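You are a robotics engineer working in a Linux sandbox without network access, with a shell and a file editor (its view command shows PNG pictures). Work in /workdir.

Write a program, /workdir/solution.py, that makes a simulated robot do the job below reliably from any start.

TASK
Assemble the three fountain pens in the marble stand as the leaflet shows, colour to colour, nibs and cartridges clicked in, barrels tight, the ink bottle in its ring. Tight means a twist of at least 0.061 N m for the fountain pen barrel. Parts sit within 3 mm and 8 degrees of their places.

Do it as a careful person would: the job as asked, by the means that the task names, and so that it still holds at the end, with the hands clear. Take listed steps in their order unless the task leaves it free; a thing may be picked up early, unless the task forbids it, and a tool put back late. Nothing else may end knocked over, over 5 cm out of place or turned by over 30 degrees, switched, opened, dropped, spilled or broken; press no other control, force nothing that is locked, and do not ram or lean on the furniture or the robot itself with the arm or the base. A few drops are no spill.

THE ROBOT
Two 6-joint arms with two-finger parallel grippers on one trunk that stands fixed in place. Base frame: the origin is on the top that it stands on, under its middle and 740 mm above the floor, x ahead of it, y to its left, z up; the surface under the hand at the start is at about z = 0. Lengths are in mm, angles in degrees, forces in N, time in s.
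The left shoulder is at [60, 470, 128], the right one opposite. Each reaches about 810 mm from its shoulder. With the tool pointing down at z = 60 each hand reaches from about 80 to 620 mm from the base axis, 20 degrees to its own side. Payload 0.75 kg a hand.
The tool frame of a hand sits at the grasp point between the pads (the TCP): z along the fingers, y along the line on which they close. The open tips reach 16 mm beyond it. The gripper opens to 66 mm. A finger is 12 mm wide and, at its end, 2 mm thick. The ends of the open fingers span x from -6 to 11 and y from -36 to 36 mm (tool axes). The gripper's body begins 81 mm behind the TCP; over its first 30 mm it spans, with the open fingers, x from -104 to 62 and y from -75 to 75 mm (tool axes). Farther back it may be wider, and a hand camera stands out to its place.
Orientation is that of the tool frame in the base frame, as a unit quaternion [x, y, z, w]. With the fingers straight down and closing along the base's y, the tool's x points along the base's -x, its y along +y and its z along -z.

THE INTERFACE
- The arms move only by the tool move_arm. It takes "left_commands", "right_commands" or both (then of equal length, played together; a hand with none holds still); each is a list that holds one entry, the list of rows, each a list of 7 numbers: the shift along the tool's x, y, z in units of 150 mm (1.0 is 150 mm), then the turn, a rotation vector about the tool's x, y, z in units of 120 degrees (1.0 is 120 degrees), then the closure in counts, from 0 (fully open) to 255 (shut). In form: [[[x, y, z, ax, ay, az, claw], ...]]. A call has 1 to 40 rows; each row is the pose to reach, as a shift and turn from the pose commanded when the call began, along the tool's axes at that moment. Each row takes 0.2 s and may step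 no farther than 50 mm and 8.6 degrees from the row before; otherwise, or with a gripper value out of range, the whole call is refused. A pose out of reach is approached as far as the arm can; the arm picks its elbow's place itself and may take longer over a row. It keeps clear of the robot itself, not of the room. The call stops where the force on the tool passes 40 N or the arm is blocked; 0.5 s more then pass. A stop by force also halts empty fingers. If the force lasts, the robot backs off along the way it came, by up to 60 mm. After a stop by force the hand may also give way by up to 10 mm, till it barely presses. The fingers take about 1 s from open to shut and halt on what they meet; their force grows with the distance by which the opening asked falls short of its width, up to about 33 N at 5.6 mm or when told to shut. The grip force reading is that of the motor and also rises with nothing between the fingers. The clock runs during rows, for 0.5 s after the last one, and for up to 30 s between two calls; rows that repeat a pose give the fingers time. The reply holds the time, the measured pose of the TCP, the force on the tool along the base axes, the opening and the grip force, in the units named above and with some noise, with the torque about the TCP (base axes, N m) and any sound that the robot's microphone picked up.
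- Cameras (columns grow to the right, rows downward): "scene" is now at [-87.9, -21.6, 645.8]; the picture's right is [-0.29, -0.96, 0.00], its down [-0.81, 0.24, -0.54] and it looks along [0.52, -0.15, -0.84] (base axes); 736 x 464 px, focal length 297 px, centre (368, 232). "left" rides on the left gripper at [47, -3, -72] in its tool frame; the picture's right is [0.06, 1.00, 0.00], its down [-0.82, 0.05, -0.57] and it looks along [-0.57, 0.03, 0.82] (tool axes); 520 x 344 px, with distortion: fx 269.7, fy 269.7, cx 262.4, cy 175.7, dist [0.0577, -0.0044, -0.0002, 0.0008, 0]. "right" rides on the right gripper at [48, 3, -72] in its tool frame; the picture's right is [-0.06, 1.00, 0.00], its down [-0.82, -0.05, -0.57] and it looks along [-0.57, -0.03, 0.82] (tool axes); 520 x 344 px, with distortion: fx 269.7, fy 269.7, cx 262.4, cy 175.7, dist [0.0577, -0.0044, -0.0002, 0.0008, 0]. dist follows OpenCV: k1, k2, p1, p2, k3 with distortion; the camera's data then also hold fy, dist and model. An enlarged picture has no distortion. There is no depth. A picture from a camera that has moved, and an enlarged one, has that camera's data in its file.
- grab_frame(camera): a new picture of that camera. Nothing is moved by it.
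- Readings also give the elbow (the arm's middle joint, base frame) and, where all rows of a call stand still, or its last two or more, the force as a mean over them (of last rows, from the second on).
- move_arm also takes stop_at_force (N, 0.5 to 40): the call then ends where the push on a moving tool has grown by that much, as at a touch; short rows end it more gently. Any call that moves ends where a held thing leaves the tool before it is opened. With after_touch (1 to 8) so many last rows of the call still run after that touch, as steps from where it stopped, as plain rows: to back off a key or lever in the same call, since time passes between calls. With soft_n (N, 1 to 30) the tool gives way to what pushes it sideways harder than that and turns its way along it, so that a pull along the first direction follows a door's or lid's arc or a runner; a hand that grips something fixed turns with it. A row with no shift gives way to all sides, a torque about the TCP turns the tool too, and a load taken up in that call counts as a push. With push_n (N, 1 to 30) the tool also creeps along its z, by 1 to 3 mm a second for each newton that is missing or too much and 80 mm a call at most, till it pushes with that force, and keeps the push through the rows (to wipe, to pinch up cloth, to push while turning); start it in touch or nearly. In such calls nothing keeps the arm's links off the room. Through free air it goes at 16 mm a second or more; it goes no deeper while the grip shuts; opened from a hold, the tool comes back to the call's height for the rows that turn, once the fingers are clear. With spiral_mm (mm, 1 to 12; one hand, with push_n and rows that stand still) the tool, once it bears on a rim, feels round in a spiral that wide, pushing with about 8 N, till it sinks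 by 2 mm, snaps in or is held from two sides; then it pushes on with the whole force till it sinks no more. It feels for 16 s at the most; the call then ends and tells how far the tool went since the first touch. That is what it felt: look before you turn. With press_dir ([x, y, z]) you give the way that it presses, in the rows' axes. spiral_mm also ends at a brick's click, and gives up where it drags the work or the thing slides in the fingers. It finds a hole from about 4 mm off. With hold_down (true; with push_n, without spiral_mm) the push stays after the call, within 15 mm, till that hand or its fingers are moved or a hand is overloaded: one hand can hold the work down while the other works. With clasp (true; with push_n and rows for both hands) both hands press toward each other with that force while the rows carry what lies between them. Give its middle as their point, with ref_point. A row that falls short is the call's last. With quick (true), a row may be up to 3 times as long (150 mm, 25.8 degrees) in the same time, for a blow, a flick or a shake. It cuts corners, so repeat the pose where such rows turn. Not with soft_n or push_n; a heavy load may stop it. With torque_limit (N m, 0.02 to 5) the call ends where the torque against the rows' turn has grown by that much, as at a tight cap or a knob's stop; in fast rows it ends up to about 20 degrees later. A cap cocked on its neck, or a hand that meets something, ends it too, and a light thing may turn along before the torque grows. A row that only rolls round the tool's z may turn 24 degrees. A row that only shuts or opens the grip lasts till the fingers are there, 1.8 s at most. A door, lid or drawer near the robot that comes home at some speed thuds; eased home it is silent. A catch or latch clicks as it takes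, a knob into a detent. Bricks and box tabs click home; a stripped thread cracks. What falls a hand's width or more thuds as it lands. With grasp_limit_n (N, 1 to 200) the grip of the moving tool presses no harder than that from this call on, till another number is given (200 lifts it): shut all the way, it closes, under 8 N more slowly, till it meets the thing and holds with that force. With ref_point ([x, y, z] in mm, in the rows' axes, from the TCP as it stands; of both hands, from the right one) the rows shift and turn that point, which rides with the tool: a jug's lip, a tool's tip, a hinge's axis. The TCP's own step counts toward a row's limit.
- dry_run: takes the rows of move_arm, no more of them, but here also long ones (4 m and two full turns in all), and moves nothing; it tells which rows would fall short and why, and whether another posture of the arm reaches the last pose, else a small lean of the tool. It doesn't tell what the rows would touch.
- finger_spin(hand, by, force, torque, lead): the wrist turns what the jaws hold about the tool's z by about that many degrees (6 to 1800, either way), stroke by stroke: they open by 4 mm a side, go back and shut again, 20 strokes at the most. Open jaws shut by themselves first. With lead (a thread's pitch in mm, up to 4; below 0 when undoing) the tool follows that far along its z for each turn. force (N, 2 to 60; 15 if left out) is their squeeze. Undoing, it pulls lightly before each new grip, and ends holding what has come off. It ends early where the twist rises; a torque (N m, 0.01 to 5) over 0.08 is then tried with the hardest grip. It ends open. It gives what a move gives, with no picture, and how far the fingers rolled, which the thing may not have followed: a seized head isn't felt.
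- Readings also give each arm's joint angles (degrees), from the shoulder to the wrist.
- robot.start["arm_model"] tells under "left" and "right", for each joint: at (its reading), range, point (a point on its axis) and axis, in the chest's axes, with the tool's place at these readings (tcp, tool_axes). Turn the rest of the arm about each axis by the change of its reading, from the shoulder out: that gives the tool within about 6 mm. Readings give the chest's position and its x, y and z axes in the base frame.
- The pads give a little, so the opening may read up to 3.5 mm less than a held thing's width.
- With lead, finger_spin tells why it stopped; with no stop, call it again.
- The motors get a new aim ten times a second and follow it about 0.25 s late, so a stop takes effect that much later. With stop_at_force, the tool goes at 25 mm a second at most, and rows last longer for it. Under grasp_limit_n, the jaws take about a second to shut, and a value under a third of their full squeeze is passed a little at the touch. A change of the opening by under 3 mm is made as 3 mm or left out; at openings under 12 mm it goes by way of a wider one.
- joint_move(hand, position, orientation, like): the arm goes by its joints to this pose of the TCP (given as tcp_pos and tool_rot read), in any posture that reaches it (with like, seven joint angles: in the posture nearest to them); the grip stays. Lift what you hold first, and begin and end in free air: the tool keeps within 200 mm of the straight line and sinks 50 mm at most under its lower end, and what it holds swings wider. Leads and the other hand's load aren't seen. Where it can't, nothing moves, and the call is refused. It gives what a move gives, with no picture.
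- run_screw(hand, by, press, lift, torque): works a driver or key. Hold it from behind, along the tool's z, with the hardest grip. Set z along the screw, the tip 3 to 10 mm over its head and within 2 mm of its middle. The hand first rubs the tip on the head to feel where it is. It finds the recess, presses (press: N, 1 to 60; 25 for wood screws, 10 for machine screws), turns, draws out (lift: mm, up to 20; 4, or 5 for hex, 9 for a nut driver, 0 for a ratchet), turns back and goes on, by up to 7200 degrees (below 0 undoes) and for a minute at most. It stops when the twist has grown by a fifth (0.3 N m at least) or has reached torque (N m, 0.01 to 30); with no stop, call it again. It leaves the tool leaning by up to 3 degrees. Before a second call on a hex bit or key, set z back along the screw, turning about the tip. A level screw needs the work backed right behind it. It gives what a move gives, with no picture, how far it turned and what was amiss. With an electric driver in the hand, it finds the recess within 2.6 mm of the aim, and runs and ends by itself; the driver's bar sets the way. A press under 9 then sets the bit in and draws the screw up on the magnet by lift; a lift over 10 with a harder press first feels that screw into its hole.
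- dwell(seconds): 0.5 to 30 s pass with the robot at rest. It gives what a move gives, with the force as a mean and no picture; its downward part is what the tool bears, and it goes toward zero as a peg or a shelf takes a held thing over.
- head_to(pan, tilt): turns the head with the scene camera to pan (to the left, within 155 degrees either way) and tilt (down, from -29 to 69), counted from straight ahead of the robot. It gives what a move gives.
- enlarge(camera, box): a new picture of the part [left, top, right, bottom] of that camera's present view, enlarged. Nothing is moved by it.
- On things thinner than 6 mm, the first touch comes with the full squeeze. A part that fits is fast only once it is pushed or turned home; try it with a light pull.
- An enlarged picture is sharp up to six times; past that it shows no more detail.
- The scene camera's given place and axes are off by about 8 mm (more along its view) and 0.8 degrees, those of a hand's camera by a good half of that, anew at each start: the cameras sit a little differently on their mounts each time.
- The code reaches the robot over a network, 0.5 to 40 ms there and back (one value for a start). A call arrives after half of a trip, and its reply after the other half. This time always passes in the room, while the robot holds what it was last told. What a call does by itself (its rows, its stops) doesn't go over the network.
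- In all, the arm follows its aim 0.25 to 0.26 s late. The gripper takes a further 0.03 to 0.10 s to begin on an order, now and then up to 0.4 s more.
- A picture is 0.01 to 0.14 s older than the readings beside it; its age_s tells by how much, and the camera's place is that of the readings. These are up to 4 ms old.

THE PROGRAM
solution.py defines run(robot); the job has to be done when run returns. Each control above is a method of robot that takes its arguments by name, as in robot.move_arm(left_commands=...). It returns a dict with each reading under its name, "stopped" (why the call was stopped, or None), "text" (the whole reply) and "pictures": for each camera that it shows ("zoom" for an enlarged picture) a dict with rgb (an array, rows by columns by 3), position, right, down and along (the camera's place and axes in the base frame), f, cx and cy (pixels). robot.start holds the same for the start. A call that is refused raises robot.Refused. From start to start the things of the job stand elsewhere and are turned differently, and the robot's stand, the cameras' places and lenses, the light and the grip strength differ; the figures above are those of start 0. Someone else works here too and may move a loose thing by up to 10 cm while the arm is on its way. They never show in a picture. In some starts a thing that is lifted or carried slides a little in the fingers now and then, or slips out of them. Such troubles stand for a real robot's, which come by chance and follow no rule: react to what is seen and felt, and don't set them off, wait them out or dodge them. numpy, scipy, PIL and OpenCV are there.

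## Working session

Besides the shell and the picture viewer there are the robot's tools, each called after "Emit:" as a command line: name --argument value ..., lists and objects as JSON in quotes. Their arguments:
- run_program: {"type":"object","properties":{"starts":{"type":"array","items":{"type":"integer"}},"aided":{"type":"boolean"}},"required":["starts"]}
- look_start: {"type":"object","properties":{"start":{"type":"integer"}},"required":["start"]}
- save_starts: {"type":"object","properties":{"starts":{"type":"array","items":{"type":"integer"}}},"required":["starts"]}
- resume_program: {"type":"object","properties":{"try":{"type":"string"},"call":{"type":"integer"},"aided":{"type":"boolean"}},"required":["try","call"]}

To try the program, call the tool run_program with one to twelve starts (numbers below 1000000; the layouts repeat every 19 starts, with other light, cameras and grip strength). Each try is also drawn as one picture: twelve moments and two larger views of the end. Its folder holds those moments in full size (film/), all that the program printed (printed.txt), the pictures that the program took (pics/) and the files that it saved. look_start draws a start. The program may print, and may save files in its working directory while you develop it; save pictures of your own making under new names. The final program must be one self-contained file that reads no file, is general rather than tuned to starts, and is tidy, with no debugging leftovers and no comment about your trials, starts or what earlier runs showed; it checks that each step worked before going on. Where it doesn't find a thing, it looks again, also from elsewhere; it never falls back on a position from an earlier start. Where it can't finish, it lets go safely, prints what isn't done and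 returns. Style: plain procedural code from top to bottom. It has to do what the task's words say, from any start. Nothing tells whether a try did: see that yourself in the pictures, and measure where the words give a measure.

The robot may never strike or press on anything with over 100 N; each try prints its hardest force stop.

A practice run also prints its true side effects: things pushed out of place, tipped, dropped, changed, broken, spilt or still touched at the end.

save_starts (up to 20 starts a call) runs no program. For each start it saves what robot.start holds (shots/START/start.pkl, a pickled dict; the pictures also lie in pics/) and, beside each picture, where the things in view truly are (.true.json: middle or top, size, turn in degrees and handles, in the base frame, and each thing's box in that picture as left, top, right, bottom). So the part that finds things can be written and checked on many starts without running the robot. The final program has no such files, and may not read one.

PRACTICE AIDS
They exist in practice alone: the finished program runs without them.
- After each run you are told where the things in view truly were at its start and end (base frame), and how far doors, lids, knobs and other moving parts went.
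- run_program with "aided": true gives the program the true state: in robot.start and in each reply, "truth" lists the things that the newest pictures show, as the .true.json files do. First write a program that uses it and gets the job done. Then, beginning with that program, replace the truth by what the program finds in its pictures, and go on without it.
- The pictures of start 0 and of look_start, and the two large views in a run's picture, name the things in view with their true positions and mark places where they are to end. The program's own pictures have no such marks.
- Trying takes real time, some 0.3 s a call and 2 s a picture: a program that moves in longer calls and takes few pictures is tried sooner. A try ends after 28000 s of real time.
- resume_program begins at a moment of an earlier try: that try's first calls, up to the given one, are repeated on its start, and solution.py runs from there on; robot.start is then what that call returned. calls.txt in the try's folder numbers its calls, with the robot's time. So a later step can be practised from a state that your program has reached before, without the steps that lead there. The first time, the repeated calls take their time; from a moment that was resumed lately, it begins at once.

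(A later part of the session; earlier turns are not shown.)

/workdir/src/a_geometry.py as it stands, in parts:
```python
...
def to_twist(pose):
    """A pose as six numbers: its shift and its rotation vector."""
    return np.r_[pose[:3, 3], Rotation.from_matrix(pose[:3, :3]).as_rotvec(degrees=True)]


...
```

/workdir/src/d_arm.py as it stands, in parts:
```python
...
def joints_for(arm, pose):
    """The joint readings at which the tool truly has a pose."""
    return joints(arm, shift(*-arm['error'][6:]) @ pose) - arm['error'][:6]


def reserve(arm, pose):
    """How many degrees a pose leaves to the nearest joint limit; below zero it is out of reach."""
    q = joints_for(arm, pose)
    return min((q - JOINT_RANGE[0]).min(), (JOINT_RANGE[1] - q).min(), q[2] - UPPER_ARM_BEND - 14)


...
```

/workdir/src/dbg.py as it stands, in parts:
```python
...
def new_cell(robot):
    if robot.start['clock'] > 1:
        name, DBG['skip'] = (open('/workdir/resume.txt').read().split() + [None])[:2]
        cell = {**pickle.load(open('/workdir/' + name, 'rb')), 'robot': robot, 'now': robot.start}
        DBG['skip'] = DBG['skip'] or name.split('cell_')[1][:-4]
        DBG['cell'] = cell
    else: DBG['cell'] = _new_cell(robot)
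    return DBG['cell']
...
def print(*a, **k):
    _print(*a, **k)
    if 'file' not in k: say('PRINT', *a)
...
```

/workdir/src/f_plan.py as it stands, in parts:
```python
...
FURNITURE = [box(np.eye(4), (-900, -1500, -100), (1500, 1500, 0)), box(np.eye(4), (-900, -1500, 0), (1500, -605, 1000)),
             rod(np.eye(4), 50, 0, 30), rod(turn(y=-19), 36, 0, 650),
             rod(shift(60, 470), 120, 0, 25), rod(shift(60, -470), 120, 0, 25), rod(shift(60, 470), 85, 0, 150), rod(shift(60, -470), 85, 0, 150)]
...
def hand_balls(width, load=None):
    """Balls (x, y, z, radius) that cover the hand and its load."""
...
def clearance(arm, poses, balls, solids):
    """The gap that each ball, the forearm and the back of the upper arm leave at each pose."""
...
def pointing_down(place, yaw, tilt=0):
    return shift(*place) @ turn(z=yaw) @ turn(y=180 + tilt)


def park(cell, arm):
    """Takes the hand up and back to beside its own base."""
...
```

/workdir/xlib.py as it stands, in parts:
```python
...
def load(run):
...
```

```bash
cd /workdir; cat src/i_*.py src/k_*.py
```

```text
# ---------------------------------------------------------------- getting a hand ready

def stand_views(cell, arm):
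    """Four poses, as unlike each other as the arm allows, from which its camera sees the stand."""
    stand, balls, solids = cell['stand']['pose'], hand_balls(66), obstacles(cell)
    heading, views = heading_of(stand[:3, 3] - arm['shoulder']), []
    for distance, tilts in ((125, (5, -20)), (125, (-35,)), (190, (-20, -35)), (260, (-35, -45))):
        if len(views) < 10:
            poses = [pointing_down(apply(stand, (x, 0, SLAB_TOP)), heading + yaw, tilt) @ shift(30, 0, -distance)
                     for x, yaw, tilt in product((-45, 0, 45), (-70, -35, 0, 35, 70), tilts)]
            views += [pose for pose in poses if reserve(arm, pose) > 6 and clearance(arm, [pose], balls, solids).min() > 35]
    if len(views) < 4:
        raise Setback(f"the {arm['name']} hand cannot get a view of the stand")
    best = [min(views, key=lambda pose: np.abs(joints(arm, pose)[3::2]).sum())]
    while len(best) < 4:
        best.append(max(views, key=lambda pose: min(norm(to_twist(inv(other) @ pose)) for other in best)))
    return best


def calibrate(cell, arm):
    """Finds the arm's error: with it, all views show the stand flat on the table and where it was seen before."""
    stand, sights = cell['stand'], []
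    first, doubt = upright(stand['pose'], 0), (14, 14, 9, 3, 3, 4)
    scatter = np.diag(np.square([0.4, 0.4, 0.5, 0.25, 0.2, 0.2]))

    def misses(unknown):
        found = [unknown / [1, 1, 1, 2.5, 2.5, 2.5, 10, 10, 3, 2]]
        for sight in sights:
            seen = true_pose(arm, sight['joints'], unknown[:9]) @ arm['mount'] @ sight['pose']
            found.append(np.linalg.solve(np.linalg.cholesky(sight['spread'] + scatter), to_twist(inv(first @ turn(z=unknown[9])) @ seen)))
        return np.concatenate(found)

    set_jaws(cell, arm, 66)
    for view in stand_views(cell, arm):
        travel(cell, arm, view)
        sights.append(look(cell, arm, stand, doubt))
        solution = least_squares(misses, np.zeros(10))
        arm['error'], doubt = solution.x[:9], (6, 6, 4, 2, 2, 2)
        put_thing(cell, stand, first @ turn(z=solution.x[9]))
    if np.abs(solution.fun[10:]).max() > 6:
        raise Setback('the views of the stand disagree')


def make_ready(cell, arm):
    """Clears the other arm away. Before an arm's first work, measures its camera and its joints."""
    for other in cell['arms']:
        if other is not arm or not arm['ready']:
            park(cell, other)
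    cell['arm'] = arm
    if not arm['ready']:
        find_mount(cell, arm)
        calibrate(cell, arm)
        arm['ready'] = True


# ---------------------------------------------------------------- searching

def head_picture(cell, pan, tilt):
    """A picture of the table with the arms out of the way, or None if it does not show the stand."""
    for arm in cell['arms']:
        park(cell, arm)
    command(cell, 'head_to', pan=pan, tilt=tilt)
    picture = wide_picture(cell, 'scene', 1000)
    if not find_stand(cell, picture):
        return None
    if cell['leaflet']['pose'] is None:
        cell['leaflet']['pose'] = find_leaflet(picture)
    return picture


def go_and_watch(cell, spot, distances, *but):
    """Takes a hand to where its camera has a free view of a spot, along the spot's z if that is level. Gives that hand, or None."""
    balls, solids, best = hand_balls(66), obstacles(cell, *but), (np.inf, None, None)
    for distance, arm, yaw, tilt in product(distances, cell['arms'], range(0, 360, 30), (15, 0, -15, -30)):
        pose = pointing_down(spot[:3, 3], yaw, tilt) @ shift(*-apply(arm['mount'], (0, 0, distance)))
        cost = distance / 50 + abs(tilt) / 30 + 2 * abs(turn(z=yaw)[:3, 1] @ spot[:3, 2]) + (arm is not cell['arm']) + 2 * (not arm['ready'])
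        if cost < best[0]:
            cost += burden(arm, [pose], balls, solids)
            cost += 10 * (cost < best[0] and is_hidden(spot[None, :3, 3], apply(pose, arm['mount'][:3, 3]), solids))
            best = min(best, (cost, arm, pose), key=lambda entry: entry[0])
    _, arm, pose = best
    if arm:
        make_ready(cell, arm)
        set_jaws(cell, arm, 66)
        travel(cell, arm, pose)
    return arm


def lookouts(cell, near=None):
    """Pictures of the table: from the head, then from the hands, beginning near a place, and from the head turned aside."""
    yield head_picture(cell, 0, 66)
    places = [np.array(place) for place in product((150, 370), (-300, -100, 100, 300))]
    if near is not None:
        places = [near] * 3 + sorted(places, key=lambda place: norm(place - near))
    for place in places if cell['stand']['pose'] is not None else []:
        arm = go_and_watch(cell, shift(*place, 60), (280,))
        if arm:
            arm['tried'].append(tool_pose(cell, arm))
            yield {**wide_picture(cell, arm['name'], 620), 'pose': tool_pose(cell, arm) @ arm['mount']}
    for pan in (-40, 40):
        yield head_picture(cell, pan, 56)


def find_everything(cell):
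    for picture in filter(None, lookouts(cell)):
        survey(cell, picture)
        if all(part['pose'] is not None for part in cell['parts']):
            break
    if cell['stand']['pose'] is None:
        raise Setback('the stand is nowhere to be seen')


def examine(cell, part):
    """Measures a part that was seen from afar from close by, and finds out which way round it lies."""
    middle = shift(z=part['middle'])
    arm = go_and_watch(cell, part['pose'] @ middle, (150, 210), part)
    if arm is None:
        part['sought'].append(part['pose'])
        raise Setback(f'no hand can get near the {name_of(part)}')
    if lies(part):
        look(cell, arm, part, (8, 7, 7, 10, 12, 5), [part['pose'] @ middle @ turn(y=180) @ inv(middle)])
    else:
        look(cell, arm, part, (8, 8, 6, 3, 3, 30 if part['kind'] == 'cap' else 1))


def find_part(cell, part):
    """Searches for a part that has been moved or has fallen: it may stand as it did, stand in its seat, or lie somewhere."""
    near = None if part['pose'] is None else apply(part['pose'], (0, 0, part['middle']))[:2]
    in_seat = shift(z=part['seat'][0]), part['seat'][1], True
    lying = [(shift(z=height + part['radius']) @ turn(z=yaw) @ turn(y=90), 0, True) for height in (0, SLAB_TOP, 32) for yaw in range(0, 360, 15)]
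    best = 0.8, None, None
    for picture in filter(None, lookouts(cell, near)):
        for score, pose, posture in sightings(picture, part, [at_home(part), in_seat, *lying], obstacles(cell, part)):
            score -= 0.3 * sum(norm(to_twist(inv(sought) @ pose)[:3]) < 12 for sought in part['sought'])
            score -= 0 if near is None else 0.3 * ramp(norm(pose[:2, 3] - near), 150, 500)
            best = max(best, (score, pose, posture), key=lambda entry: entry[0])
        if best[0] > 1.15:
            break
    _, pose, posture = best
    if pose is None:
        raise Setback(f'the {name_of(part)} is nowhere to be seen')
    if posture[2]:
        part['on'] = target_of(cell, part) if posture is in_seat else None
    part['sunk'] = posture[1]
    seen_at(cell, part, pose)
    examine(cell, part)


def find_again(cell, thing):
    """What is fast in the stand is found along with the stand."""
    if not thing['fast']:
        find_part(cell, thing)
    elif not any(head_picture(cell, pan, tilt) for pan, tilt in ((0, 66), (-30, 56), (30, 56))):
        raise Setback('the stand is nowhere to be seen')
    cell['missing'] = None


# ---------------------------------------------------------------- the job

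def new_cell(robot):
    start = robot.start
    parts = [new_thing(kind, colour) for kind in ('cap', 'nib', 'cartridge', 'barrel') for colour in COLOURS] + [new_thing('bottle', BLACK)]
    stand, leaflet = new_thing('stand', shape=stand_shape(), fast=True), new_thing('leaflet')
    return {'robot': robot, 'now': start, 'first_pictures': start['pictures'], 'arms': [new_arm(name, start) for name in ('left', 'right')], 'arm': None,
            'stand': stand, 'leaflet': leaflet, 'parts': parts, 'things': [stand, leaflet, *parts], 'pens': {}, 'missing': None, 'upset': False,
            'cast': {camera: colour_cast(shot) for camera, shot in start['pictures'].items()}}


def back_off(cell, arm):
    """Gets a hand, and its load, away from whatever it was working on."""
    part, tool = arm['load'], tool_pose(cell, arm)
    arm['tried'].append(tool)
    if part and not holds(cell, arm):
        part.update(pose=shift(*tool[:2, 3]), grip=None, on=None, sunk=0)
        cell['missing'], arm['load'] = part, None
    elif part and part['fast']:
        let_go(cell, arm)
    elif part:
        part.update(on=None, sunk=0, fumbles=part['fumbles'] + 1)
    relax(cell, arm)
    if arm['load']:
        move(cell, arm, shift(z=np.clip(145 - (tool @ part['grip'])[2, 3], 0, 60)) @ tool, 7)
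    elif tool[2, 3] < 220:
        set_jaws(cell, arm, max(opening(cell, arm) + 8, 26))
        move(cell, arm, tool_pose(cell, arm) @ shift(z=-45), 7)
    jump(cell, arm, resting_aim(cell, arm))


def persist(cell, name, step, *arguments):
    """Does a step, and after a setback backs off and does what remains of it. Tells whether it got done."""
    for arm in cell['arms']:
        arm['tried'] = []
    for _ in range(10):
        try:
            if cell['upset']:
                command(cell, 'dwell', seconds=1)
                for arm in cell['arms']:
                    back_off(cell, arm)
                cell['upset'] = False
            step(cell, *arguments)
            return True
        except (Setback, cell['robot'].Refused) as setback:
            print(f'{name}: {setback}')
            cell['upset'] = True
    return False


def assemble(cell, part):
    if part['pose'] is None or cell['missing']:
        find_again(cell, cell['missing'] or part)
    if not is_in(cell, part):
        if part['grip'] is None:
            fetch(cell, part)
        put_in(cell, cell['arm'])
    target = target_of(cell, part)
    part.update(on=target, sunk=part['seat'][1])
    if part['kind'] == 'barrel':
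        tighten(cell, part)
    if part['kind'] == 'cap':
        cell['pens'][part['colour']] = part
    if part['kind'] in CLICKING:
        rise = part['seat'][0] - target['seat'][0]
        target.update(shape=joined([target['shape'], placed(part['shape'], shift(z=rise))]), length=rise + part['length'])
        cell['things'] = [thing for thing in cell['things'] if thing is not part]
    part['fast'] = True


def clear_hands(cell):
    """Sets down what a hand still holds, and takes both hands away."""
    for arm in cell['arms']:
        if arm['load']:
            set_down(cell, arm)
        park(cell, arm)
    cell['missing'] = None


def run(robot):
    cell, undone = new_cell(robot), []
    found = persist(cell, 'looking round', find_everything)
    for part in cell['parts']:
        if not found or any(other['colour'] == part['colour'] for other in undone):
            undone.append(part)
        elif not persist(cell, name_of(part), assemble, part):
            undone.append(part)
            persist(cell, 'clearing the hands', clear_hands)
    persist(cell, 'clearing the hands', clear_hands)
    print('Not done: ' + ', '.join(map(name_of, undone)) if undone else 'The three pens and the bottle are in the stand.')
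```

```bash
cd /workdir; cat src/j_*.py
```

```text
# ---------------------------------------------------------------- taking a part

def go_and_see(cell, arm, part, grasp):
    """Goes to where the hand sees a part from 50 mm short of the grasp, and measures it."""
    set_jaws(cell, arm, part['width'] + (18 if lies(part) else 36))
    travel(cell, arm, grasp @ shift(z=-50))
    look(cell, arm, part, (8, 8, 3, 2, 2, 30 if part['kind'] == 'cap' else 1))


def close_in(cell, arm, part, grasp_of):
    """Brings the open fingers around a part, with a close look on the way."""
    set_jaws(cell, arm, part['width'] + 18)
    travel(cell, arm, grasp_of() @ shift(z=-42))
    move(cell, arm, grasp_of() @ shift(z=-24), 8)
    look(cell, arm, part, (1.5, 1.5, 1.5, 1.5, 1.5, 3 if part['kind'] == 'cap' else 0.5))
    move(cell, arm, grasp_of() @ shift(z=-15), 5)
    if creep(cell, arm, grasp_of(), 15 * grasp_of()[:3, 2]) > 4:
        raise Setback('something is in the way of the fingers')


def shut_on(cell, arm, part, force):
    if not part['width'] - 3.5 < set_jaws(cell, arm, 0, grasp_limit_n=force) < part['width'] + 3.5:
        raise Setback('the fingers did not close on it')


def plan_grasp(cell, part, arms):
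    plan = choose_grasp(cell, part, arms, obstacles(cell, part))[1]
    if plan is None:
        raise Setback('the fingers cannot get at it')
    return plan


def fetch(cell, part):
    """Takes a part and lifts it clear."""
    arm, around, tilt = plan_grasp(cell, part, cell['arms'])
    make_ready(cell, arm)
    go_and_see(cell, arm, part, grasp_pose(part, around, tilt))
    _, around, tilt = plan_grasp(cell, part, [arm])
    close_in(cell, arm, part, lambda: grasp_pose(part, around, tilt))
    grasp, lift = grasp_pose(part, around, tilt), lift_of(part)
    off = apply(inv(tool_pose(cell, arm)), grasp[:3, 3])
    shut_on(cell, arm, part, 200)
    part.update(grip=shift(off[0], 0, off[2]) @ inv(grasp) @ part['pose'], on=None, sunk=0, sought=[], fumbles=0)
    arm['load'] = part
    move(cell, arm, shift(z=lift) @ tool_pose(cell, arm), 5)


def let_go(cell, arm):
    """Takes off the push, opens the fingers and draws them back."""
    part = arm['load']
    relax(cell, arm)
    part['pose'], part['grip'], arm['load'] = tool_pose(cell, arm) @ part['grip'], None, None
    set_jaws(cell, arm, part['width'] + 14)
    move(cell, arm, tool_pose(cell, arm) @ shift(z=-35), 7)


def set_down(cell, arm):
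    """Sets the load on a free spot of the table, turned so that it is easy to take from there to its seat."""
    part, solids, balls = arm['load'], obstacles(cell), hand_balls(arm['load']['width'] + 14)
    held = tool_pose(cell, arm) @ part['grip']
    ends = apply(held, [(0, 0, 0), (0, 0, part['length'])])
    resting = shift(*-ends.mean(0)[:2], part['radius'] * np.sin(np.radians(lean_of(held))) - ends[:, 2].min()) @ held
    spots = [(min(gaps(np.array([x, y, 20]), solids[1:]), 90) - np.hypot(x - 250, y) / 20, shift(x, y)) for x in range(80, 441, 30) for y in range(-330, 331, 30)]
    best = np.inf, None
    for (room, spot), yaw in product(distinct(spots, 45)[:10], range(0, 360, 30)):
        pose = spot @ turn(z=yaw) @ resting
        tool = pose @ inv(part['grip'])
        cost = burden(arm, [shift(z=5) @ tool, shift(z=40) @ tool], balls, solids) + 8 * ramp(room, 70, 30)
        if cost < best[0] and best[0] > 12:
            cost += min(choose_grasp(cell, {**part, 'pose': pose}, cell['arms'], solids)[0], 2 * OUT_OF_REACH)
            best = min(best, (cost, tool), key=lambda entry: entry[0])
    if best[1] is None:
        raise Setback('there is no room to set it down')
    travel(cell, arm, shift(z=30) @ best[1])
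    creep(cell, arm, shift(z=-4) @ best[1], np.array([0, 0, -34]))
    cell['missing'] = part
    let_go(cell, arm)


# ---------------------------------------------------------------- putting a part in

def view_of(cell, arm, target, pose):
    """How much of a target's outline the camera sees from a tool pose; what lies near the load's lower end counts most."""
    frame = {'f': HAND_F, 'centre': HAND_CENTRE, 'rgb': np.empty((344, 520, 0))}
    seen = inv(pose @ arm['mount']) @ target['pose']
    marks = in_picture(frame, outline(above(target['shape'], target['sunk']), seen, in_the_way(cell, arm, pose, target)), seen, False)
    mouth = apply(seat_of(cell, arm['load']), (0, 0, arm['load']['entry']))
    return marks['weight'] @ (0.2 + (norm(apply(target['pose'], marks['point']) - mouth, axis=1) < 40))


def side_view(cell, arm, target, hover):
    """A pose beside the hovering one, and no farther from it than need be, from which the camera sees the target well."""
    balls, solids = hand_balls(opening(cell, arm), arm['load']), obstacles(cell)
    least_gap, best = min(5, clearance(arm, [hover], balls, solids).min() - 1), (0, hover)
    for radius, yaw in [(0, 0), *product((16, 26, 50, 80), range(0, 360, 45))]:
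        pose = turn(z=yaw) @ shift(radius, 0, 4) @ turn(z=-yaw) @ hover
        if (radius < 50 or best[0] < 90) and reserve(arm, pose) > 2 and clearance(arm, straight(hover, pose, 15), balls, solids).min() > least_gap:
            best = max(best, (view_of(cell, arm, target, pose) / (1 + radius / 150), pose), key=lambda entry: entry[0])
    return best[1]


def height_over(cell, arm, seat):
    return (inv(seat) @ tool_pose(cell, arm) @ arm['load']['grip'])[2, 3]


def lower(cell, arm, seat, start):
    """Lowers the load from a height over its seat, as far as it goes with a light push. Gives how high it stays."""
    grip = arm['load']['grip']
    move(cell, arm, seat @ shift(z=start) @ inv(grip), 5)
    creep(cell, arm, seat @ shift(z=-3) @ inv(grip), -(start + 3) * seat[:3, 2], grip[:3, 3])
    return height_over(cell, arm, seat)


def push(cell, arm, seat, force):
    """Pushes the load straight toward its seat."""
    grip = arm['load']['grip']
    press(cell, arm, seat @ shift(z=height_over(cell, arm, seat)) @ inv(grip), grip[:3, 3], -force * seat[:3, 2])


def click_in(cell, arm, seat):
    """Pushes harder and harder until the load is heard to snap in."""
    for force in (8, 12, 16, 20, 25):
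        if not arm['load']['fast']:
            push(cell, arm, seat, force)
    if not arm['load']['fast']:
        raise Setback('it did not click in')


def is_in(cell, part):
    """Whether a part has clicked in or, if it is not one that clicks, was last seen in its seat."""
    if part['fast'] or part['kind'] in CLICKING or part['grip'] is not None:
        return part['fast']
    off = inv(seat_of(cell, part)) @ part['pose']
    return norm(off[:2, 3]) < 8 and abs(off[2, 3]) < (7 if part['kind'] == 'barrel' else 4) and lean_of(off) < 8


def put_in(cell, arm):
    """Carries the load to its seat and puts it in. Where it lands on a rim, lifts it, looks and aims again."""
    part, target = arm['load'], target_of(cell, arm['load'])
    put_thing(cell, target, upright(target['pose'], target['seat'][0], target['length']))
    cost, yaw = best_turn(arm, part, part['grip'], seat_of(cell, part), obstacles(cell))
    if cost == np.inf or part['fumbles'] > 2:
        set_down(cell, arm)
        raise Setback('it has to be taken anew')
    top = start = part['entry'] + 13
    for count, (ahead, aside) in enumerate(((0, 0), (0, 0), (0, 0), (0.8, 0), (-0.8, 0), (0, 0), (0, 0.8), (0, -0.8))):
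        if count and view_of(cell, arm, target, tool_pose(cell, arm)) < 25:
            move(cell, arm, shift(z=top - start) @ tool_pose(cell, arm), 5)
            start = top
        if start == top:
            travel(cell, arm, side_view(cell, arm, target, seat_of(cell, part) @ turn(z=yaw) @ shift(z=top) @ inv(part['grip'])))
        look(cell, arm, target, (4, 4, 2, 1, 1, 2))
        look_at_load(cell, arm)
        seat = shift(*tool_pose(cell, arm)[:2, :2] @ (ahead, aside)) @ seat_of(cell, part) @ turn(z=yaw)
        height = lower(cell, arm, seat, start)
        if height < (3.5 if target is cell['stand'] else 7) or part['fast']:
            break
        start = height + 9
        relax(cell, arm)
        move(cell, arm, shift(z=9) @ tool_pose(cell, arm), 3)
    else:
        raise Setback(f'it stuck {height:.0f} mm above its seat')
    if part['kind'] in CLICKING:
        click_in(cell, arm, seat)
    part.update(on=target, sunk=part['seat'][1])
    let_go(cell, arm)
    look(cell, arm, part, (2, 2, 3, 1, 1, 3))
    if not is_in(cell, part):
        raise Setback('it is not down on its seat')


# ---------------------------------------------------------------- screwing a barrel on

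TIGHT, WRIST_FRICTION = 0.061, 0.045  # N m
THREAD = 1080  # degrees from the thread's start to its end, at 1 mm a turn


def turning_pose(barrel, angle, tilt):
    """Where the tool holds a barrel that it has turned clockwise by an angle."""
    return barrel['pose'] @ turn(z=-angle) @ shift(z=barrel['hold']) @ turn(y=180 + tilt) @ shift(z=-10)


def choose_stroke(cell, barrel):
    """The hand, tilt and angles of a long stroke round the barrel, as nearly from above as the arms reach."""
    balls, solids, best = hand_balls(barrel['width'] + 12), obstacles(cell, barrel), (0, None)
    for tilt, arm in product((0, -8, -16, -28), cell['arms']):
        poses = [turning_pose(barrel, angle, tilt) for angle in range(0, 360, 5)]
        free = [min(reserve(arm, pose), reserve(arm, pose @ shift(z=-50)) + 6) > 10 for pose in poses] & (clearance(arm, poses, balls, solids).min(1) > 4)
        for first in range(72):
            count = np.r_[np.roll(free, -first)[:61], False].argmin()
            worth = count * (1 + tilt / 50) * (1.3 if arm is cell['arm'] else 1)
            if count > 10 and worth > best[0]:
                best = worth, (arm, tilt, 5 * np.arange(first, first + count))
    return best[1]


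def twist(cell, arm, path):
    """Turns the hand along a path. Gives the torque that it then holds about its own axis, in N m:
    the mean of the reading and of what the wrist's lag behind its command tells."""
    follow(cell, arm, path)
    lag = np.radians(joints(arm, arm['aim'])[5] - present_joints(cell, arm)[5])
    return (STIFFNESS[5] * lag - tool_pose(cell, arm)[:3, 2] @ cell['now'][arm['name'] + '_torque']) / 2


def stroke(cell, arm, barrel, path):
    """Turns a held barrel along a path in steps of 5 degrees, two at a time near the thread's end, and tells whether it has
    come tight: the wrist then holds, three times in a row, the torque asked on top of its own friction."""
    done, high = 0, 0
    while done < len(path) and high < 3:
        piece = path[done:done + (2 if high or barrel['turned'] > THREAD - 45 else 8)]
        high = high + 1 if twist(cell, arm, piece) > TIGHT + WRIST_FRICTION else 0
        done += len(piece)
        barrel['turned'] += 5 * len(piece)
    return high == 3


def tighten(cell, barrel):
    """Turns a barrel, stroke by stroke, until it is tight, and checks that it has gone all the way down."""
    put_thing(cell, barrel, upright(barrel['pose'], barrel['pose'][2, 3], barrel['length'] / 2))
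    plan = choose_stroke(cell, barrel)
    if plan is None:
        raise Setback('no hand can turn it')
    arm, tilt, angles = plan
    make_ready(cell, arm)
    go_and_see(cell, arm, barrel, turning_pose(barrel, angles[0], tilt))
    close_in(cell, arm, barrel, lambda: turning_pose(barrel, angles[0], tilt))
    for turned in range(0, 1900, angles[-1] - angles[0]):
        path = [shift(z=-min(THREAD, turned + angle - angles[0]) / 360) @ turning_pose(barrel, angle, tilt) for angle in angles]
        shut_on(cell, arm, barrel, 28)
        barrel['fast'] = True
        tight = stroke(cell, arm, barrel, path)
        set_jaws(cell, arm, barrel['width'] + 12)
        if tight:
            break
        follow(cell, arm, path[::-1])
        move(cell, arm, path[0])
    relax(cell, arm)
    move(cell, arm, tool_pose(cell, arm) @ shift(z=-40), 7)
    look(cell, arm, barrel, (2, 2, 3, 1, 1, 1))
    if not tight or barrel['turned'] < 0.75 * THREAD or barrel['pose'][2, 3] > barrel['seat'][0] + 5:
        raise Setback('it did not come tight at the end of its thread')
```

```bash
cd /workdir; cat src/dbg.py; cat lib.py ed.py tr.sh
```

```text
# ---- development aids
import pickle, time, os, traceback
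np.set_printoptions(precision=1, suppress=True, linewidth=220)
DBG = {'n': 0, 'log': [], 'm': 0, 'truth': None, 'cell': None, 'pics': [], 'last': None, 'out': open('trace.txt', 'w'), 't0': time.time()}
def say(*a): print('[%d]' % DBG['n'], *a, file=DBG['out'], flush=True)
_fit = fit
def fit(views, expected, spread, start, stages=STAGES):
    r = _fit(views, expected, spread, start, stages); r['view'] = views[-1]; return r
def draw(r, name):
    picture, shape, blockers = r['view']
    im = np.clip(picture['rgb'], 0, 255).astype(np.uint8).copy()
    m = in_picture(picture, outline(shape, r['pose'], blockers), r['pose'], False)
    if len(m['point']):
        m = find_edges(picture, m, 2, True); miss = misfit(picture, m, r['pose'])[0]
        for p, ok in zip(m['pixel'], (np.abs(miss) < 1) & (m['clear'] > .3)):
            cv2.circle(im, (int(p[0] * 8), int(p[1] * 8)), 5, (0, 255, 0) if ok else (255, 0, 255), -1, cv2.LINE_AA, 3)
    for c, w in (((255, 255, 255), 3), ((0, 0, 0), 1)): cv2.putText(im, '%s c%d m%.2f L%d' % (name, DBG['n'], r['match'], r['length']), (4, 16), 0, .5, c, w)
    cv2.imwrite('fit_%s.jpg' % name, im[:, :, ::-1])
class Spy:
    def __init__(s, robot): s.r = robot; s.start = robot.start; s.Refused = robot.Refused; DBG['truth'] = robot.start.get('truth')
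    def __getattr__(s, name):
        def call(**k):
            c = DBG['cell']; aims = {a['name']: a['aim'] for a in c['arms']}
            r = getattr(s.r, name)(**k); DBG['n'] += 1
            if 'truth' in r: DBG['truth'] = r['truth']
            DBG['log'].append(dict(name=name, args=k, aims=aims, r={a: b for a, b in r.items() if a not in ('pictures', 'truth')}))
            if r.get('stopped'): say('   STOP: %s' % r['stopped'][:90], r['left_tcp_pos'], r['right_tcp_pos'])
            for l in r['text'].split('\n'):
                if l.startswith('heard'): say('   ', l)
            return r
        return call
def true_of(thing, pose):
    T = DBG['truth']
    if not T: return ''
    T = T['things'] if isinstance(T, dict) else T
    c = [t for t in T if {'cap': 'pen cap'}.get(thing['kind'], thing['kind']) in t['name']]
    if not c: return ''
    mid = apply(pose, (0, 0, PARTS.get(thing['kind'], {'length': 48})['length'] / 2))
    t = min(c, key=lambda t: norm(np.array(t['centre']) - mid)); return 'est-true %s tilt %s' % (mid - t['centre'], t['tilt'])
def save(tag):
    pickle.dump({k: v for k, v in DBG['cell'].items() if k not in ('robot', 'now')}, open('cell_%s.pkl' % tag, 'wb')); say('saved', tag)
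_prepare = prepare
def prepare(shot, cast):
    DBG['pics'].append((shot, cast)); return _prepare(shot, cast)
_measure = measure
def measure(cell, arm, shape, expected, spread, blockers):
    DBG['pics'] = []; r = _measure(cell, arm, shape, expected, spread, blockers); DBG['m'] += 1; DBG['last'] = r
    if 'view' in r:
        draw(r, '%03d' % DBG['m']); t = DBG['thing']
        pickle.dump(dict(kind=t['kind'], colour=t['colour'], length=t['length'], sunk=t['sunk'], held=t is arm['load'], shots=DBG['pics'], expected=expected, spread=spread, blockers=blockers.astype(np.float32), result=r['pose'], match=r['match'], camera=tool_pose(cell, arm) @ arm['mount'], mount=arm['mount'], truth=DBG['truth']), open('m_%03d.pkl' % DBG['m'], 'wb'))
    return r
_look = look
def look(cell, arm, thing, doubt, *a, **k):
    DBG['thing'] = thing; p = thing['pose']; h = (0, 0, thing['length'])
    try: return _look(cell, arm, thing, doubt, *a, **k)
    finally: say('  look #%d %s m%.2f L%d moved %s lean %s yaw %.1f' % (DBG['m'], name_of(thing), DBG['last']['match'], DBG['last'].get('length', 0), apply(thing['pose'], h) - apply(p, h), np.degrees(thing['pose'][:2, 2]), to_twist(inv(p) @ thing['pose'])[5]), true_of(thing, thing['pose']))
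_look_at_load = look_at_load
def look_at_load(cell, arm, *a, **k):
    t = DBG['thing'] = arm['load']; g = t['grip']
    try: return _look_at_load(cell, arm, *a, **k)
    finally: say('  load #%d m%.2f tip moved %s turn %s' % (DBG['m'], DBG['last']['match'], (t['grip'] - g)[:3, 3], to_twist(t['grip'] @ inv(g))[3:]), true_of(t, tool_pose(cell, arm) @ t['grip']))
def state(cell, arm):
    r = cell['now']; h = arm['name']; return 'F %s w %.1f g %.0f' % (np.array(r[h + '_force']), r[h + '_width'], r[h + '_grasp_force'])
def traced(name, after=None, before=None):
    f = globals()[name]
    def g(*a, **k):
        if before: say(name, before(*a, **k))
        r = f(*a, **k)
        if after: say('  ' + name, after(r, *a, **k))
        return r
    globals()[name] = g
def at_seat(cell, arm, seat): return '%s %s' % (to_twist(inv(seat) @ tool_pose(cell, arm) @ arm['load']['grip']), state(cell, arm))
_persist = persist
def persist(cell, name, step, *a):
    if DBG.get('skip'):
        if name.replace(' ', '_') != DBG['skip']: return True
        DBG['skip'] = None
    if a: save(name.replace(' ', '_')); say('===', name, 't=%.0f real %.0f' % (cell['now']['clock'], time.time() - DBG['t0']))
    if a and not cell['missing']: plan_trouble(cell, a[0])
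    r = _persist(cell, name, step, *a)
    if not r and CONF.get('stop'): raise SystemError('gave up')
    return r
CONF = eval(open('/workdir/conf.txt').read())
def plan_trouble(cell, part):
    rng = np.random.default_rng([int(1000 * abs(cell['first_pictures']['scene']['position'][0])), CONF.get('seed', 0), len(part['kind']), part['colour']])
    DBG['drop'] = None
    if rng.random() < CONF.get('drop', {}).get(part['kind'], 0):
        DBG['drop'] = ('creep', rng.integers(0, 14)) if rng.random() < CONF.get('creep', 0.25) else ('travel', rng.random() ** 1.5)
    if rng.random() < CONF.get('move', {}).get(part['kind'], 0):
        d = turn(z=rng.random() * 360)[:2, 0] * rng.uniform(30, 100); say('BELIEF MOVED', d); seen_at(cell, part, shift(*d) @ part['pose'])
_follow = follow
def follow(cell, arm, path, settle=0):
    d = DBG.get('drop'); load = arm['load']
    if d and load and d[0] == 'creep' and DBG.get('creeping'): DBG['drop'] = 'creep', d[1] - 1
    if d and load and (settle and d[0] == 'travel' or d[0] == 'creep' and DBG.get('creeping') and d[1] <= 0):
        k = int(d[1] * (len(path) - 1)) if settle else 0; DBG['drop'] = None
        if k: _follow(cell, arm, path[:k])
        say('DROP', name_of(load), d, 'at', (tool_pose(cell, arm) @ load['grip'])[:3, 3])
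        arm['load'] = None; arm['claw'] = int(255 * (1 - (load['width'] + 8) / 66)); _follow(cell, arm, path[k:k + 4], 2); set_jaws(cell, arm, 0); arm['load'] = load
        raise Setback('dropped on purpose')
    _follow(cell, arm, path, settle)
_creep = creep
def creep(*a):
    DBG['creeping'] = True
    try: return _creep(*a)
    finally: DBG['creeping'] = False
def truths(thing):
    T = DBG['truth'] or []; T = T['things'] if isinstance(T, dict) else T
    return [t for t in T if {'cap': 'pen cap'}.get(thing['kind'], thing['kind']) in t['name']]
_sightings = sightings
def sightings(picture, part, postures, solids):
    t0 = time.time(); r = _sightings(picture, part, postures, solids)
    if len(postures) > 1:
        cv2.imwrite('search_%d.jpg' % DBG['n'], np.clip(picture['rgb'], 0, 255).astype(np.uint8)[:, :, ::-1])
        pickle.dump(dict(shots=DBG['pics'][-1], pose=picture['pose'], part={**part, 'on': None}, solids=solids, truth=DBG['truth']), open('search_%d.pkl' % DBG['n'], 'wb'))
        say('  sightings %.0fs' % (time.time() - t0), *['%.2f %s %s |' % (s, apply(p, (0, 0, part['length'] / 2)), 'head %d' % heading_of(p[:3, 2]) if lean_of(p) > 30 else 'up') for s, p, _ in r[:3]])
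        say('  truth', *[(t['centre'], t['tilt'], t['yaw']) for t in truths(part) if t['tilt'] > 5])
    return r
_find_again = find_again
def find_again(cell, thing):
    save('again_%d' % DBG['n']); return _find_again(cell, thing)
traced('set_down', lambda r, cell, arm: '%s' % cell['missing']['pose'][:3, 3], lambda *a: '')
traced('side_view', lambda r, cell, arm, target, hover: 'off %s worth %.0f' % ((r - hover)[:3, 3], _view_of(cell, arm, target, r)))
_view_of = view_of
traced('plan_grasp', lambda r, cell, part, arms: '%s around %d tilt %d cost %.1f' % (r[0]['name'], r[1], r[2], choose_grasp(cell, part, [r[0]], obstacles(cell, part))[0]))
traced('calibrate', lambda r, cell, arm: '%s error %s mount %s' % (arm['name'], arm['error'], to_twist(inv(arm['stated_mount']) @ arm['mount'])))
_lack = lack
def lack(*a):
    r = _lack(*a); DBG.setdefault('lacks', []).append(r); return r
def lacks():
    L = DBG.pop('lacks', []); return ' '.join('%.1f,%.1f,%.0f' % tuple(v) for v in L[:-1])
traced('creep', lambda r, *a: 'left %.1f: %s' % (r, lacks()))
traced('lower', lambda r, cell, arm, seat, *a: at_seat(cell, arm, seat))
traced('push', lambda r, cell, arm, seat, force: '%d N ' % force + at_seat(cell, arm, seat))
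traced('choose_stroke', lambda r, *a: r and (r[0]['name'], r[1], r[2][-1] - r[2][0]))
_twist = twist
def twist(*a):
    r = _twist(*a); DBG.setdefault('tw', []).append('%d:%d' % (5 * len(a[2]), 1000 * r)); return r
traced('stroke', lambda r, cell, arm, barrel, path: '%s %s z %.1f %s' % (r, ' '.join(DBG.pop('tw')), tool_pose(cell, arm)[2, 3], state(cell, arm)))
_routes = routes
def routes(arm, start, goal):
    for k, p in enumerate(_routes(arm, start, goal)):
        DBG['route'] = k; yield p
_travel = travel
def travel(cell, arm, goal):
    try: return _travel(cell, arm, goal)
    finally:
        if DBG['route'] > 60: say('  travel tried', DBG['route'] + 1, 'to', goal[:3, 3])
_ls = least_squares
def least_squares(*a, **k):
    r = _ls(*a, **k); say('    misses', np.abs(r.fun[10:]).reshape(-1, 6).max(1)); return r
_new_cell = new_cell
def new_cell(robot):
    if robot.start['clock'] > 1:
        name, DBG['skip'] = (open('/workdir/resume.txt').read().split() + [None])[:2]
        cell = {**pickle.load(open('/workdir/' + name, 'rb')), 'robot': robot, 'now': robot.start}
        DBG['skip'] = DBG['skip'] or name.split('cell_')[1][:-4]
        DBG['cell'] = cell
    else: DBG['cell'] = _new_cell(robot)
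    return DBG['cell']
_print = print
def print(*a, **k):
    _print(*a, **k)
    if 'file' not in k: say('PRINT', *a)
_run = run
def run(robot):
    try: _run(Spy(robot))
    except Exception: print(traceback.format_exc()[-400:]); say(traceback.format_exc())
    finally: pickle.dump(DBG['log'], open('log.pkl', 'wb')); save('end'); say('end real %.0f' % (time.time() - DBG['t0']))
import glob
for f in sorted(glob.glob('/workdir/src/[a-k]_*.py')): exec(compile(open(f).read(), f, 'exec'))
import pickle
np.set_printoptions(precision=2, suppress=True, linewidth=220)
def edit(p, *pairs):
    s=open(p).read()
    for a,b in pairs:
        if isinstance(a,tuple):
            i=s.index(a[0]); j=s.index(a[1],i) if a[1] else len(s); s=s[:i]+b+s[j:]
        else:
            assert s.count(a)==1,(p,a,s.count(a)); s=s.replace(a,b)
    open(p,'w').write(s)
#!/bin/sh
# compact view of a trace: tr.sh RUN from to [width]
awk -F'[][]' -v a=${2:-0} -v b=${3:-99999} '$2>=a && $2<=b' "$1/trace.txt" | grep -v -e saved -e "misses" | sed -e 's/np.float64//g' -e 's/  */ /g' -e 's/\[ /[/g' -e 's/ \]/]/g' | cut -c1-${4:-150}
```

```bash
cd /workdir; cat src/x1.py src/x2.py; sed -n 1,20p src/x0.py; ls runs | tail -8; cat lg.py; cat st.py; cat p1.py; cat p2.py; cat s1.py
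```

```text
def run(robot):
    robot = Spy(robot); cell = {'robot': robot, 'now': robot.start, 'things': [], 'fixtures': {'far': [box(np.eye(4), (430, -900, 0), (900, 900, 270))], 'all': [box(np.eye(4), (0, -900, 0), (900, 900, 100))]}}
    cell['arms'] = [new_arm(n, robot.start) for n in ('left', 'right')]
    rows = table_picture(cell)
    pickle.dump(rows, open('tiles.pkl', 'wb'))
    print([[(s['rgb'].shape, round(s['f'], 1), round(s['cx'], 1), round(s['cy'], 1)) for s in r] for r in rows][0][0])
    for arm in cell['arms']:
        r = find_mount(cell, arm); print('%.2f' % r['match'], to_twist(inv(arm['stated_mount']) @ arm['mount']))
def _run(robot):
    cell = new_cell(robot); arm = cell['arms'][0]; park(cell, cell['arms'][1]); park(cell, arm)
    np.set_printoptions(formatter={'float': lambda v: '%5.2f' % v})
    def show(tag):
        P = read_pose(cell['now'], arm); say(tag, 'lead', joints(arm, arm['aim']) - joints(arm, P), 'cart', arm['aim'][:3, 3] - P[:3, 3])
    for place in ((250, 120, 190), (330, 0, 150)):
        goal = pointing_down(place, -50); travel(cell, arm, shift(z=30) @ goal); move(cell, arm, goal); show('arrive')
        for k in range(4): command(cell, 'dwell', seconds=1); show('dwell')
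        for k in range(14): play(cell, arm, [arm['aim']]); show('row1')
        for k in range(5): play(cell, arm, [arm['aim']] * 15); show('row15')
        for k in range(3): command(cell, 'dwell', seconds=5); show('dwell5')
        for k in range(14): play(cell, arm, [shift(z=-2) @ arm['aim']]); show('down2')
        for k in range(14): play(cell, arm, [shift(z=2) @ arm['aim']]); show('up2')
def down(p, yaw, tilt=0): return shift(*p) @ turn(z=yaw) @ turn(y=180 + tilt)
HEIGHT = dict(cap=58, nib=64, cartridge=38, barrel=77, bottle=53)
def setup(robot, saved=None):
    robot = Spy(robot); cell = {'robot': robot, 'now': robot.start, 'things': []}
    if saved:
        cell.update(pickle.load(open('/workdir/runs/' + saved, 'rb')))
        for t in cell['things']:
            if t['kind'] != 'stand': t['shape'] = part_shape(t['kind'], t['colour'])
    else: cell['arms'] = [new_arm(n, robot.start) for n in ('left', 'right')]
    return cell
def add(cell, kind, c, p, yaw=0):
    t = {'kind': kind, 'colour': c, 'pose': shift(*p) @ turn(z=yaw), 'shape': stand_shape() if kind == 'stand' else part_shape(kind, c)}; cell['things'].append(t); return t
def get(cell, kind, c=None): return [t for t in cell['things'] if t['kind'] == kind and c in (None, t['colour'])][0]
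def rep(tag, t, pose=None):
    pose = t['pose'] if pose is None else pose; c = apply(pose, [0, 0, HEIGHT.get(t['kind'], 48) / 2]); r = DBG['fits'][-1] if DBG['fits'] else {'match': 0}
    print(tag, '#%d m%.2f' % (len(DBG['fits']), r['match']), c, 'yaw %.1f lean' % np.degrees(np.arctan2(pose[1, 0], pose[0, 0])), np.degrees(pose[:2, 2]), 'true', true_of(t['kind'] if t['kind'] != 'cap' else 'pen cap', c))
def go(cell, arm, b, z=200):
    s = tool_pose(cell, arm); a = s.copy(); a[2, 3] = max(z, a[2, 3]); c = b.copy(); c[2, 3] = max(z, c[2, 3])
    qa, qc = joints(arm, a), joints(arm, c); n = int(max(np.abs(qc - qa).max() / 3.5, norm(a[:3, 3] - c[:3, 3]) / 20)) + 1
    follow(cell, arm, straight(s, a, 20) + [a] + [links(arm, qa + (qc - qa) * k / n)[2] for k in range(1, n + 1)] + [c] + straight(c, b, 12))
027_start26
027_start27
027_start28
027_start29
027_start30
027_start31
028_start40
028_start42
import pickle,sys
L=pickle.load(open(sys.argv[1]+'/log.pkl','rb')); h=sys.argv[2]
for i in range(int(sys.argv[3])-1,min(len(L),int(sys.argv[4]))):
    r=L[i]['r']; ex=[l for l in r['text'].split('\n') if l.startswith(('heard','stopped'))]
    if h+'_width' in r: print(i+1, L[i]['name'], r['clock'], r[h+'_tcp_pos'], r[h+'_tool_rot'],'F',r[h+'_force'], r[h+'_width'], r[h+'_grasp_force'], len(L[i]['args'].get(h+'_commands',[[]])[0]),*ex)
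    else: print(i+1,L[i]['name'])
import re,sys
import numpy as np
for d in sys.argv[1:]:
    step='';out=[];taps={};mins={};free=[];tight=[];tot=[];t=0
    for l in open(d+'/trace.txt'):
        m=re.search(r'=== (.*?)  t=',l)
        if m: step=m.group(1)
        m=re.search(r'load #(\d+) m(\S+) tip moved \[(.*?)\] turn \[(.*?)\]',l)
        if m:
            v=np.array(m.group(3).split(),float); w=np.array(m.group(4).split(),float)
            if np.linalg.norm(v)>3.2 or float(m.group(2))<.75: out.append('%s#%s m%s %s %s'%(step,m.group(1),m.group(2),v,w))
        m=re.search(r'look #(\d+) (.*?) m(\d\S+)',l)
        if m and float(m.group(3))<.66: out.append('look#%s %s %s'%m.groups())
        if re.search(r'\]   lower',l): taps[step]=taps.get(step,0)+1
        m=re.search(r'stroke (True|False) (.*) z',l)
        if m:
            v=[tuple(map(int,x.split(':'))) for x in m.group(2).split()]; t+=sum(a for a,b in v); v=[b for a,b in v]
            if m.group(1)=='True': tight+=v[-2:]; free+=v[:-2]; tot.append(t); t=0
            else: free+=v
    print(d[5:],'taps',{k:v for k,v in taps.items() if v>1},'free',sorted(free)[-3:],'tight',sorted(tight)[:2],tot,*out,sep=' | ')
from sv import *
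import sys,time
for s in map(int,sys.argv[1:]):
    cell=pickle.load(open(f'tmp/cell{s}.pkl','rb')); cell['pens']={}; cell['arm']=None; out=''; t0=time.time()
    for part in cell['parts']:
        if part['pose'] is None: out+=' none'; continue
        seat=seat_of(cell,part); c,plan=choose_grasp(cell,part,[seat])
        out+=' '+('X' if plan is None else '%s%d/%.0f'%(plan[0]['name'][0],plan[2],c))
        if plan: cell['arm']=plan[0]
        part['pose']=seat
        if part['kind']=='cap': cell['pens'][part['colour']]=part
    print(s,out,round(time.time()-t0),flush=True)
from sv import *
import sys,time
for s in range(19):
    cell=pickle.load(open(f'tmp/cell{s}.pkl','rb')); out=''; t0=time.time(); cell['arm']=None
    B=[p for p in cell['parts'] if p['kind']=='barrel']
    for b in B: b['pose']=cell['stand']['pose']@shift(*SOCKETS[b['colour']],95)
    for b in B:
        r=choose_stroke(cell,b); out+=' %s'%(r and (r[0]['name'][0], r[1], int(r[2][-1] - r[2][0])),)
    print(s,out,round(time.time()-t0,1))
from sv import *
import sys,time
NAME=dict(cap='pen cap',nib='nib section',cartridge='ink cartridge',barrel='barrel',bottle='ink bottle')
class R: pass
if __name__=='__main__':
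  for s in map(int,sys.argv[1:]):
    t0=time.time(); p=picture(s); T=truth(s); R.start=start(s); cell=new_cell(R); find_stand(cell,p); cell['leaflet']['pose']=find_leaflet(p); survey(cell,p); st=cell['stand']
    ts=[t for t in T if 'stand' in t['name']][0]; d=st['pose'][:2,3]-ts['centre'][:2]; E=[]
    for part in cell['parts']:
        tt=np.array([t['centre'][:2] for t in T if NAME[part['kind']] in t['name']]+[[1e3,1e3]])
        E.append(-1 if part['pose'] is None else int(norm(tt-(part['pose'][:2,3]-d),axis=1).min()))
    print(s,E,[(round(heading_of(h['pose'][:3,0]))) for h in cell['things'] if h['kind']=='holder'],round(time.time()-t0),flush=True)
    pickle.dump({k:v for k,v in cell.items() if k not in('now','robot','first_pictures')},open(f'tmp/cell{s}.pkl','wb'))
```

```bash
cd /workdir; cat > src/x3.py <<'E'
def _run(robot):
    cell = new_cell(robot); rng = np.random.default_rng(1); out = []
    for arm in cell['arms']: park(cell, arm)
    for arm in cell['arms']:
        n = 0
        while n < 260:
            goal = pointing_down((rng.uniform(-20, 260), rng.uniform(-220, 220), rng.uniform(20, 260)), rng.uniform(0, 360), rng.uniform(-60, 0))
            q = joints_for(arm, goal)
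            if reserve(arm, goal) < 8: continue
            g = clearance(arm, [goal], hand_balls(66), FURNITURE[2:4]).min()
            if g < -5 or g > 70: continue
            w = to_twist(inv(arm['aim']) @ goal) / [150, 150, 150, 120, 120, 120]
            r = robot.dry_run(**{arm['name'] + '_commands': [[[*map(float, w), 0]]]})
            out.append((arm['name'], goal, g, r['text'])); n += 1
            if n < 6: print(g, r['text'][:500])
    pickle.dump(out, open('dry.pkl', 'wb'))
E
echo '{}' > conf.txt; ./build.sh dbg.py x3.py
```

```text
(no output)
```

Emit:
run_program --starts '[0]'

```text
start 0: the program ran to its end; ended at 30 s after 524 calls; force stops 0; side effects: none; picture: runs/029_start0/film.png
truly, at the start (base frame, mm): marble pen stand middle [226.0, -106.0, 24.0], turned 169.0 degrees; fountain pen cap middle [418.0, 46.0, 29.0], turned -61.0 degrees; fountain pen cap middle [136.0, 99.0, 29.0], turned -67.0 degrees; fountain pen cap middle [102.0, 194.0, 29.0], turned -6.0 degrees; ink bottle middle [392.0, -366.0, 27.0], turned -49.0 degrees; nib section middle [404.0, 181.0, 44.0], turned 109.0 degrees; ink cartridge middle [119.0, -323.0, 37.0], turned 105.0 degrees; fountain pen barrel middle [163.0, -265.0, 57.0], turned 105.0 degrees; nib section middle [374.0, 266.0, 44.0], turned 109.0 degrees; ink cartridge middle [107.0, -279.0, 37.0], turned 105.0 degrees; fountain pen barrel middle [174.0, -308.0, 57.0], turned 105.0 degrees; nib section middle [389.0, 224.0, 44.0], turned 109.0 degrees; ink cartridge middle [96.0, -236.0, 37.0], turned 105.0 degrees; fountain pen barrel middle [151.0, -221.0, 57.0], turned 105.0 degrees; letter block middle [313.0, 515.0, 21.0], turned -90.0 degrees; thumb nut middle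 [405.0, 540.0, 7.0], turned 90.0 degrees
truly, at the end (base frame, mm): marble pen stand middle [226.0, -106.0, 24.0], turned 169.0 degrees; fountain pen cap middle [418.0, 46.0, 29.0], turned -61.0 degrees; fountain pen cap middle [136.0, 99.0, 29.0], turned -67.0 degrees; fountain pen cap middle [102.0, 194.0, 29.0], turned -6.0 degrees; ink bottle middle [392.0, -366.0, 27.0], turned -49.0 degrees; nib section middle [404.0, 181.0, 44.0], turned 109.0 degrees; ink cartridge middle [119.0, -323.0, 37.0], turned 105.0 degrees; fountain pen barrel middle [163.0, -265.0, 57.0], turned 105.0 degrees; nib section middle [374.0, 266.0, 44.0], turned 109.0 degrees; ink cartridge middle [107.0, -279.0, 37.0], turned 105.0 degrees; fountain pen barrel middle [174.0, -308.0, 57.0], turned 105.0 degrees; nib section middle [389.0, 224.0, 44.0], turned 109.0 degrees; ink cartridge middle [96.0, -236.0, 37.0], turned 105.0 degrees; fountain pen barrel middle [151.0, -221.0, 57.0], turned 105.0 degrees; letter block middle [247.0, 465.0, 21.0], turned -90.0 degrees; letter block middle [247.0, 515.0, 21.0], turned -90.0 degrees
62.18031002167105 every row is in reach
3.882326709403813 every row is in reach
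2.963818801593483 left hand would fall short: row 1 (row 1: joint 6 at its end (1 is at the shoulder); short by 134.0 mm and 38.0 degrees; another posture of the arm reaches the last pose)
63.76474922127895 every row is in reach
24.034015671835405 every row is in reach
18.904121405871358 every row is in reach
51.92057276868361 every row is in reach
29.52915406341873 right hand would fall short: row 1 (row 1: joint 6 at its end (1 is at the shoulder); short by 98.0 mm and 23.0 degrees; another posture of the arm reaches the last pose)
19.22180042636517 every row is in reach
4.142049482221317 every row is in reach
```

```bash
cd /workdir; cat > d1.py <<'E'
from lib import *
import re,collections
D=pickle.load(open('runs/029_start0/dry.pkl','rb'))
print(collections.Counter(re.sub(r'[-\d.]+','N',d[3])[:150] for d in D).most_common(12))
E
python3 d1.py
```

```text
[('every row is in reach', 399), ('right hand would fall short: row N (row N: joint N at its end (N is at the shoulder); short by N mm and N degrees; another posture of the arm reaches ', 47), ('left hand would fall short: row N (row N: joint N at its end (N is at the shoulder); short by N mm and N degrees; another posture of the arm reaches t', 42), ("right hand would fall short: row N (row N: the arm would meet the robot's body; short by N mm and N degrees; another posture of the arm reaches the la", 10), ("left hand would fall short: row N (row N: the arm would meet the robot's body; short by N mm and N degrees; no clear posture reaches the last pose fro", 8), ("left hand would fall short: row N (row N: the arm would meet the robot's body; short by N mm and N degrees; another posture of the arm reaches the las", 7), ("right hand would fall short: row N (row N: the arm would meet the robot's body; short by N mm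 and N degrees; no clear posture reaches the last pose fr", 5), ('left hand would fall short: row N (row N: joint N at its end (N is at the shoulder); short by N mm and N degrees; no clear posture reaches the last po', 1), ('right hand would fall short: row N (row N: joint N at its end (N is at the shoulder); short by N mm and N degrees; no clear posture reaches the last p', 1)]
```

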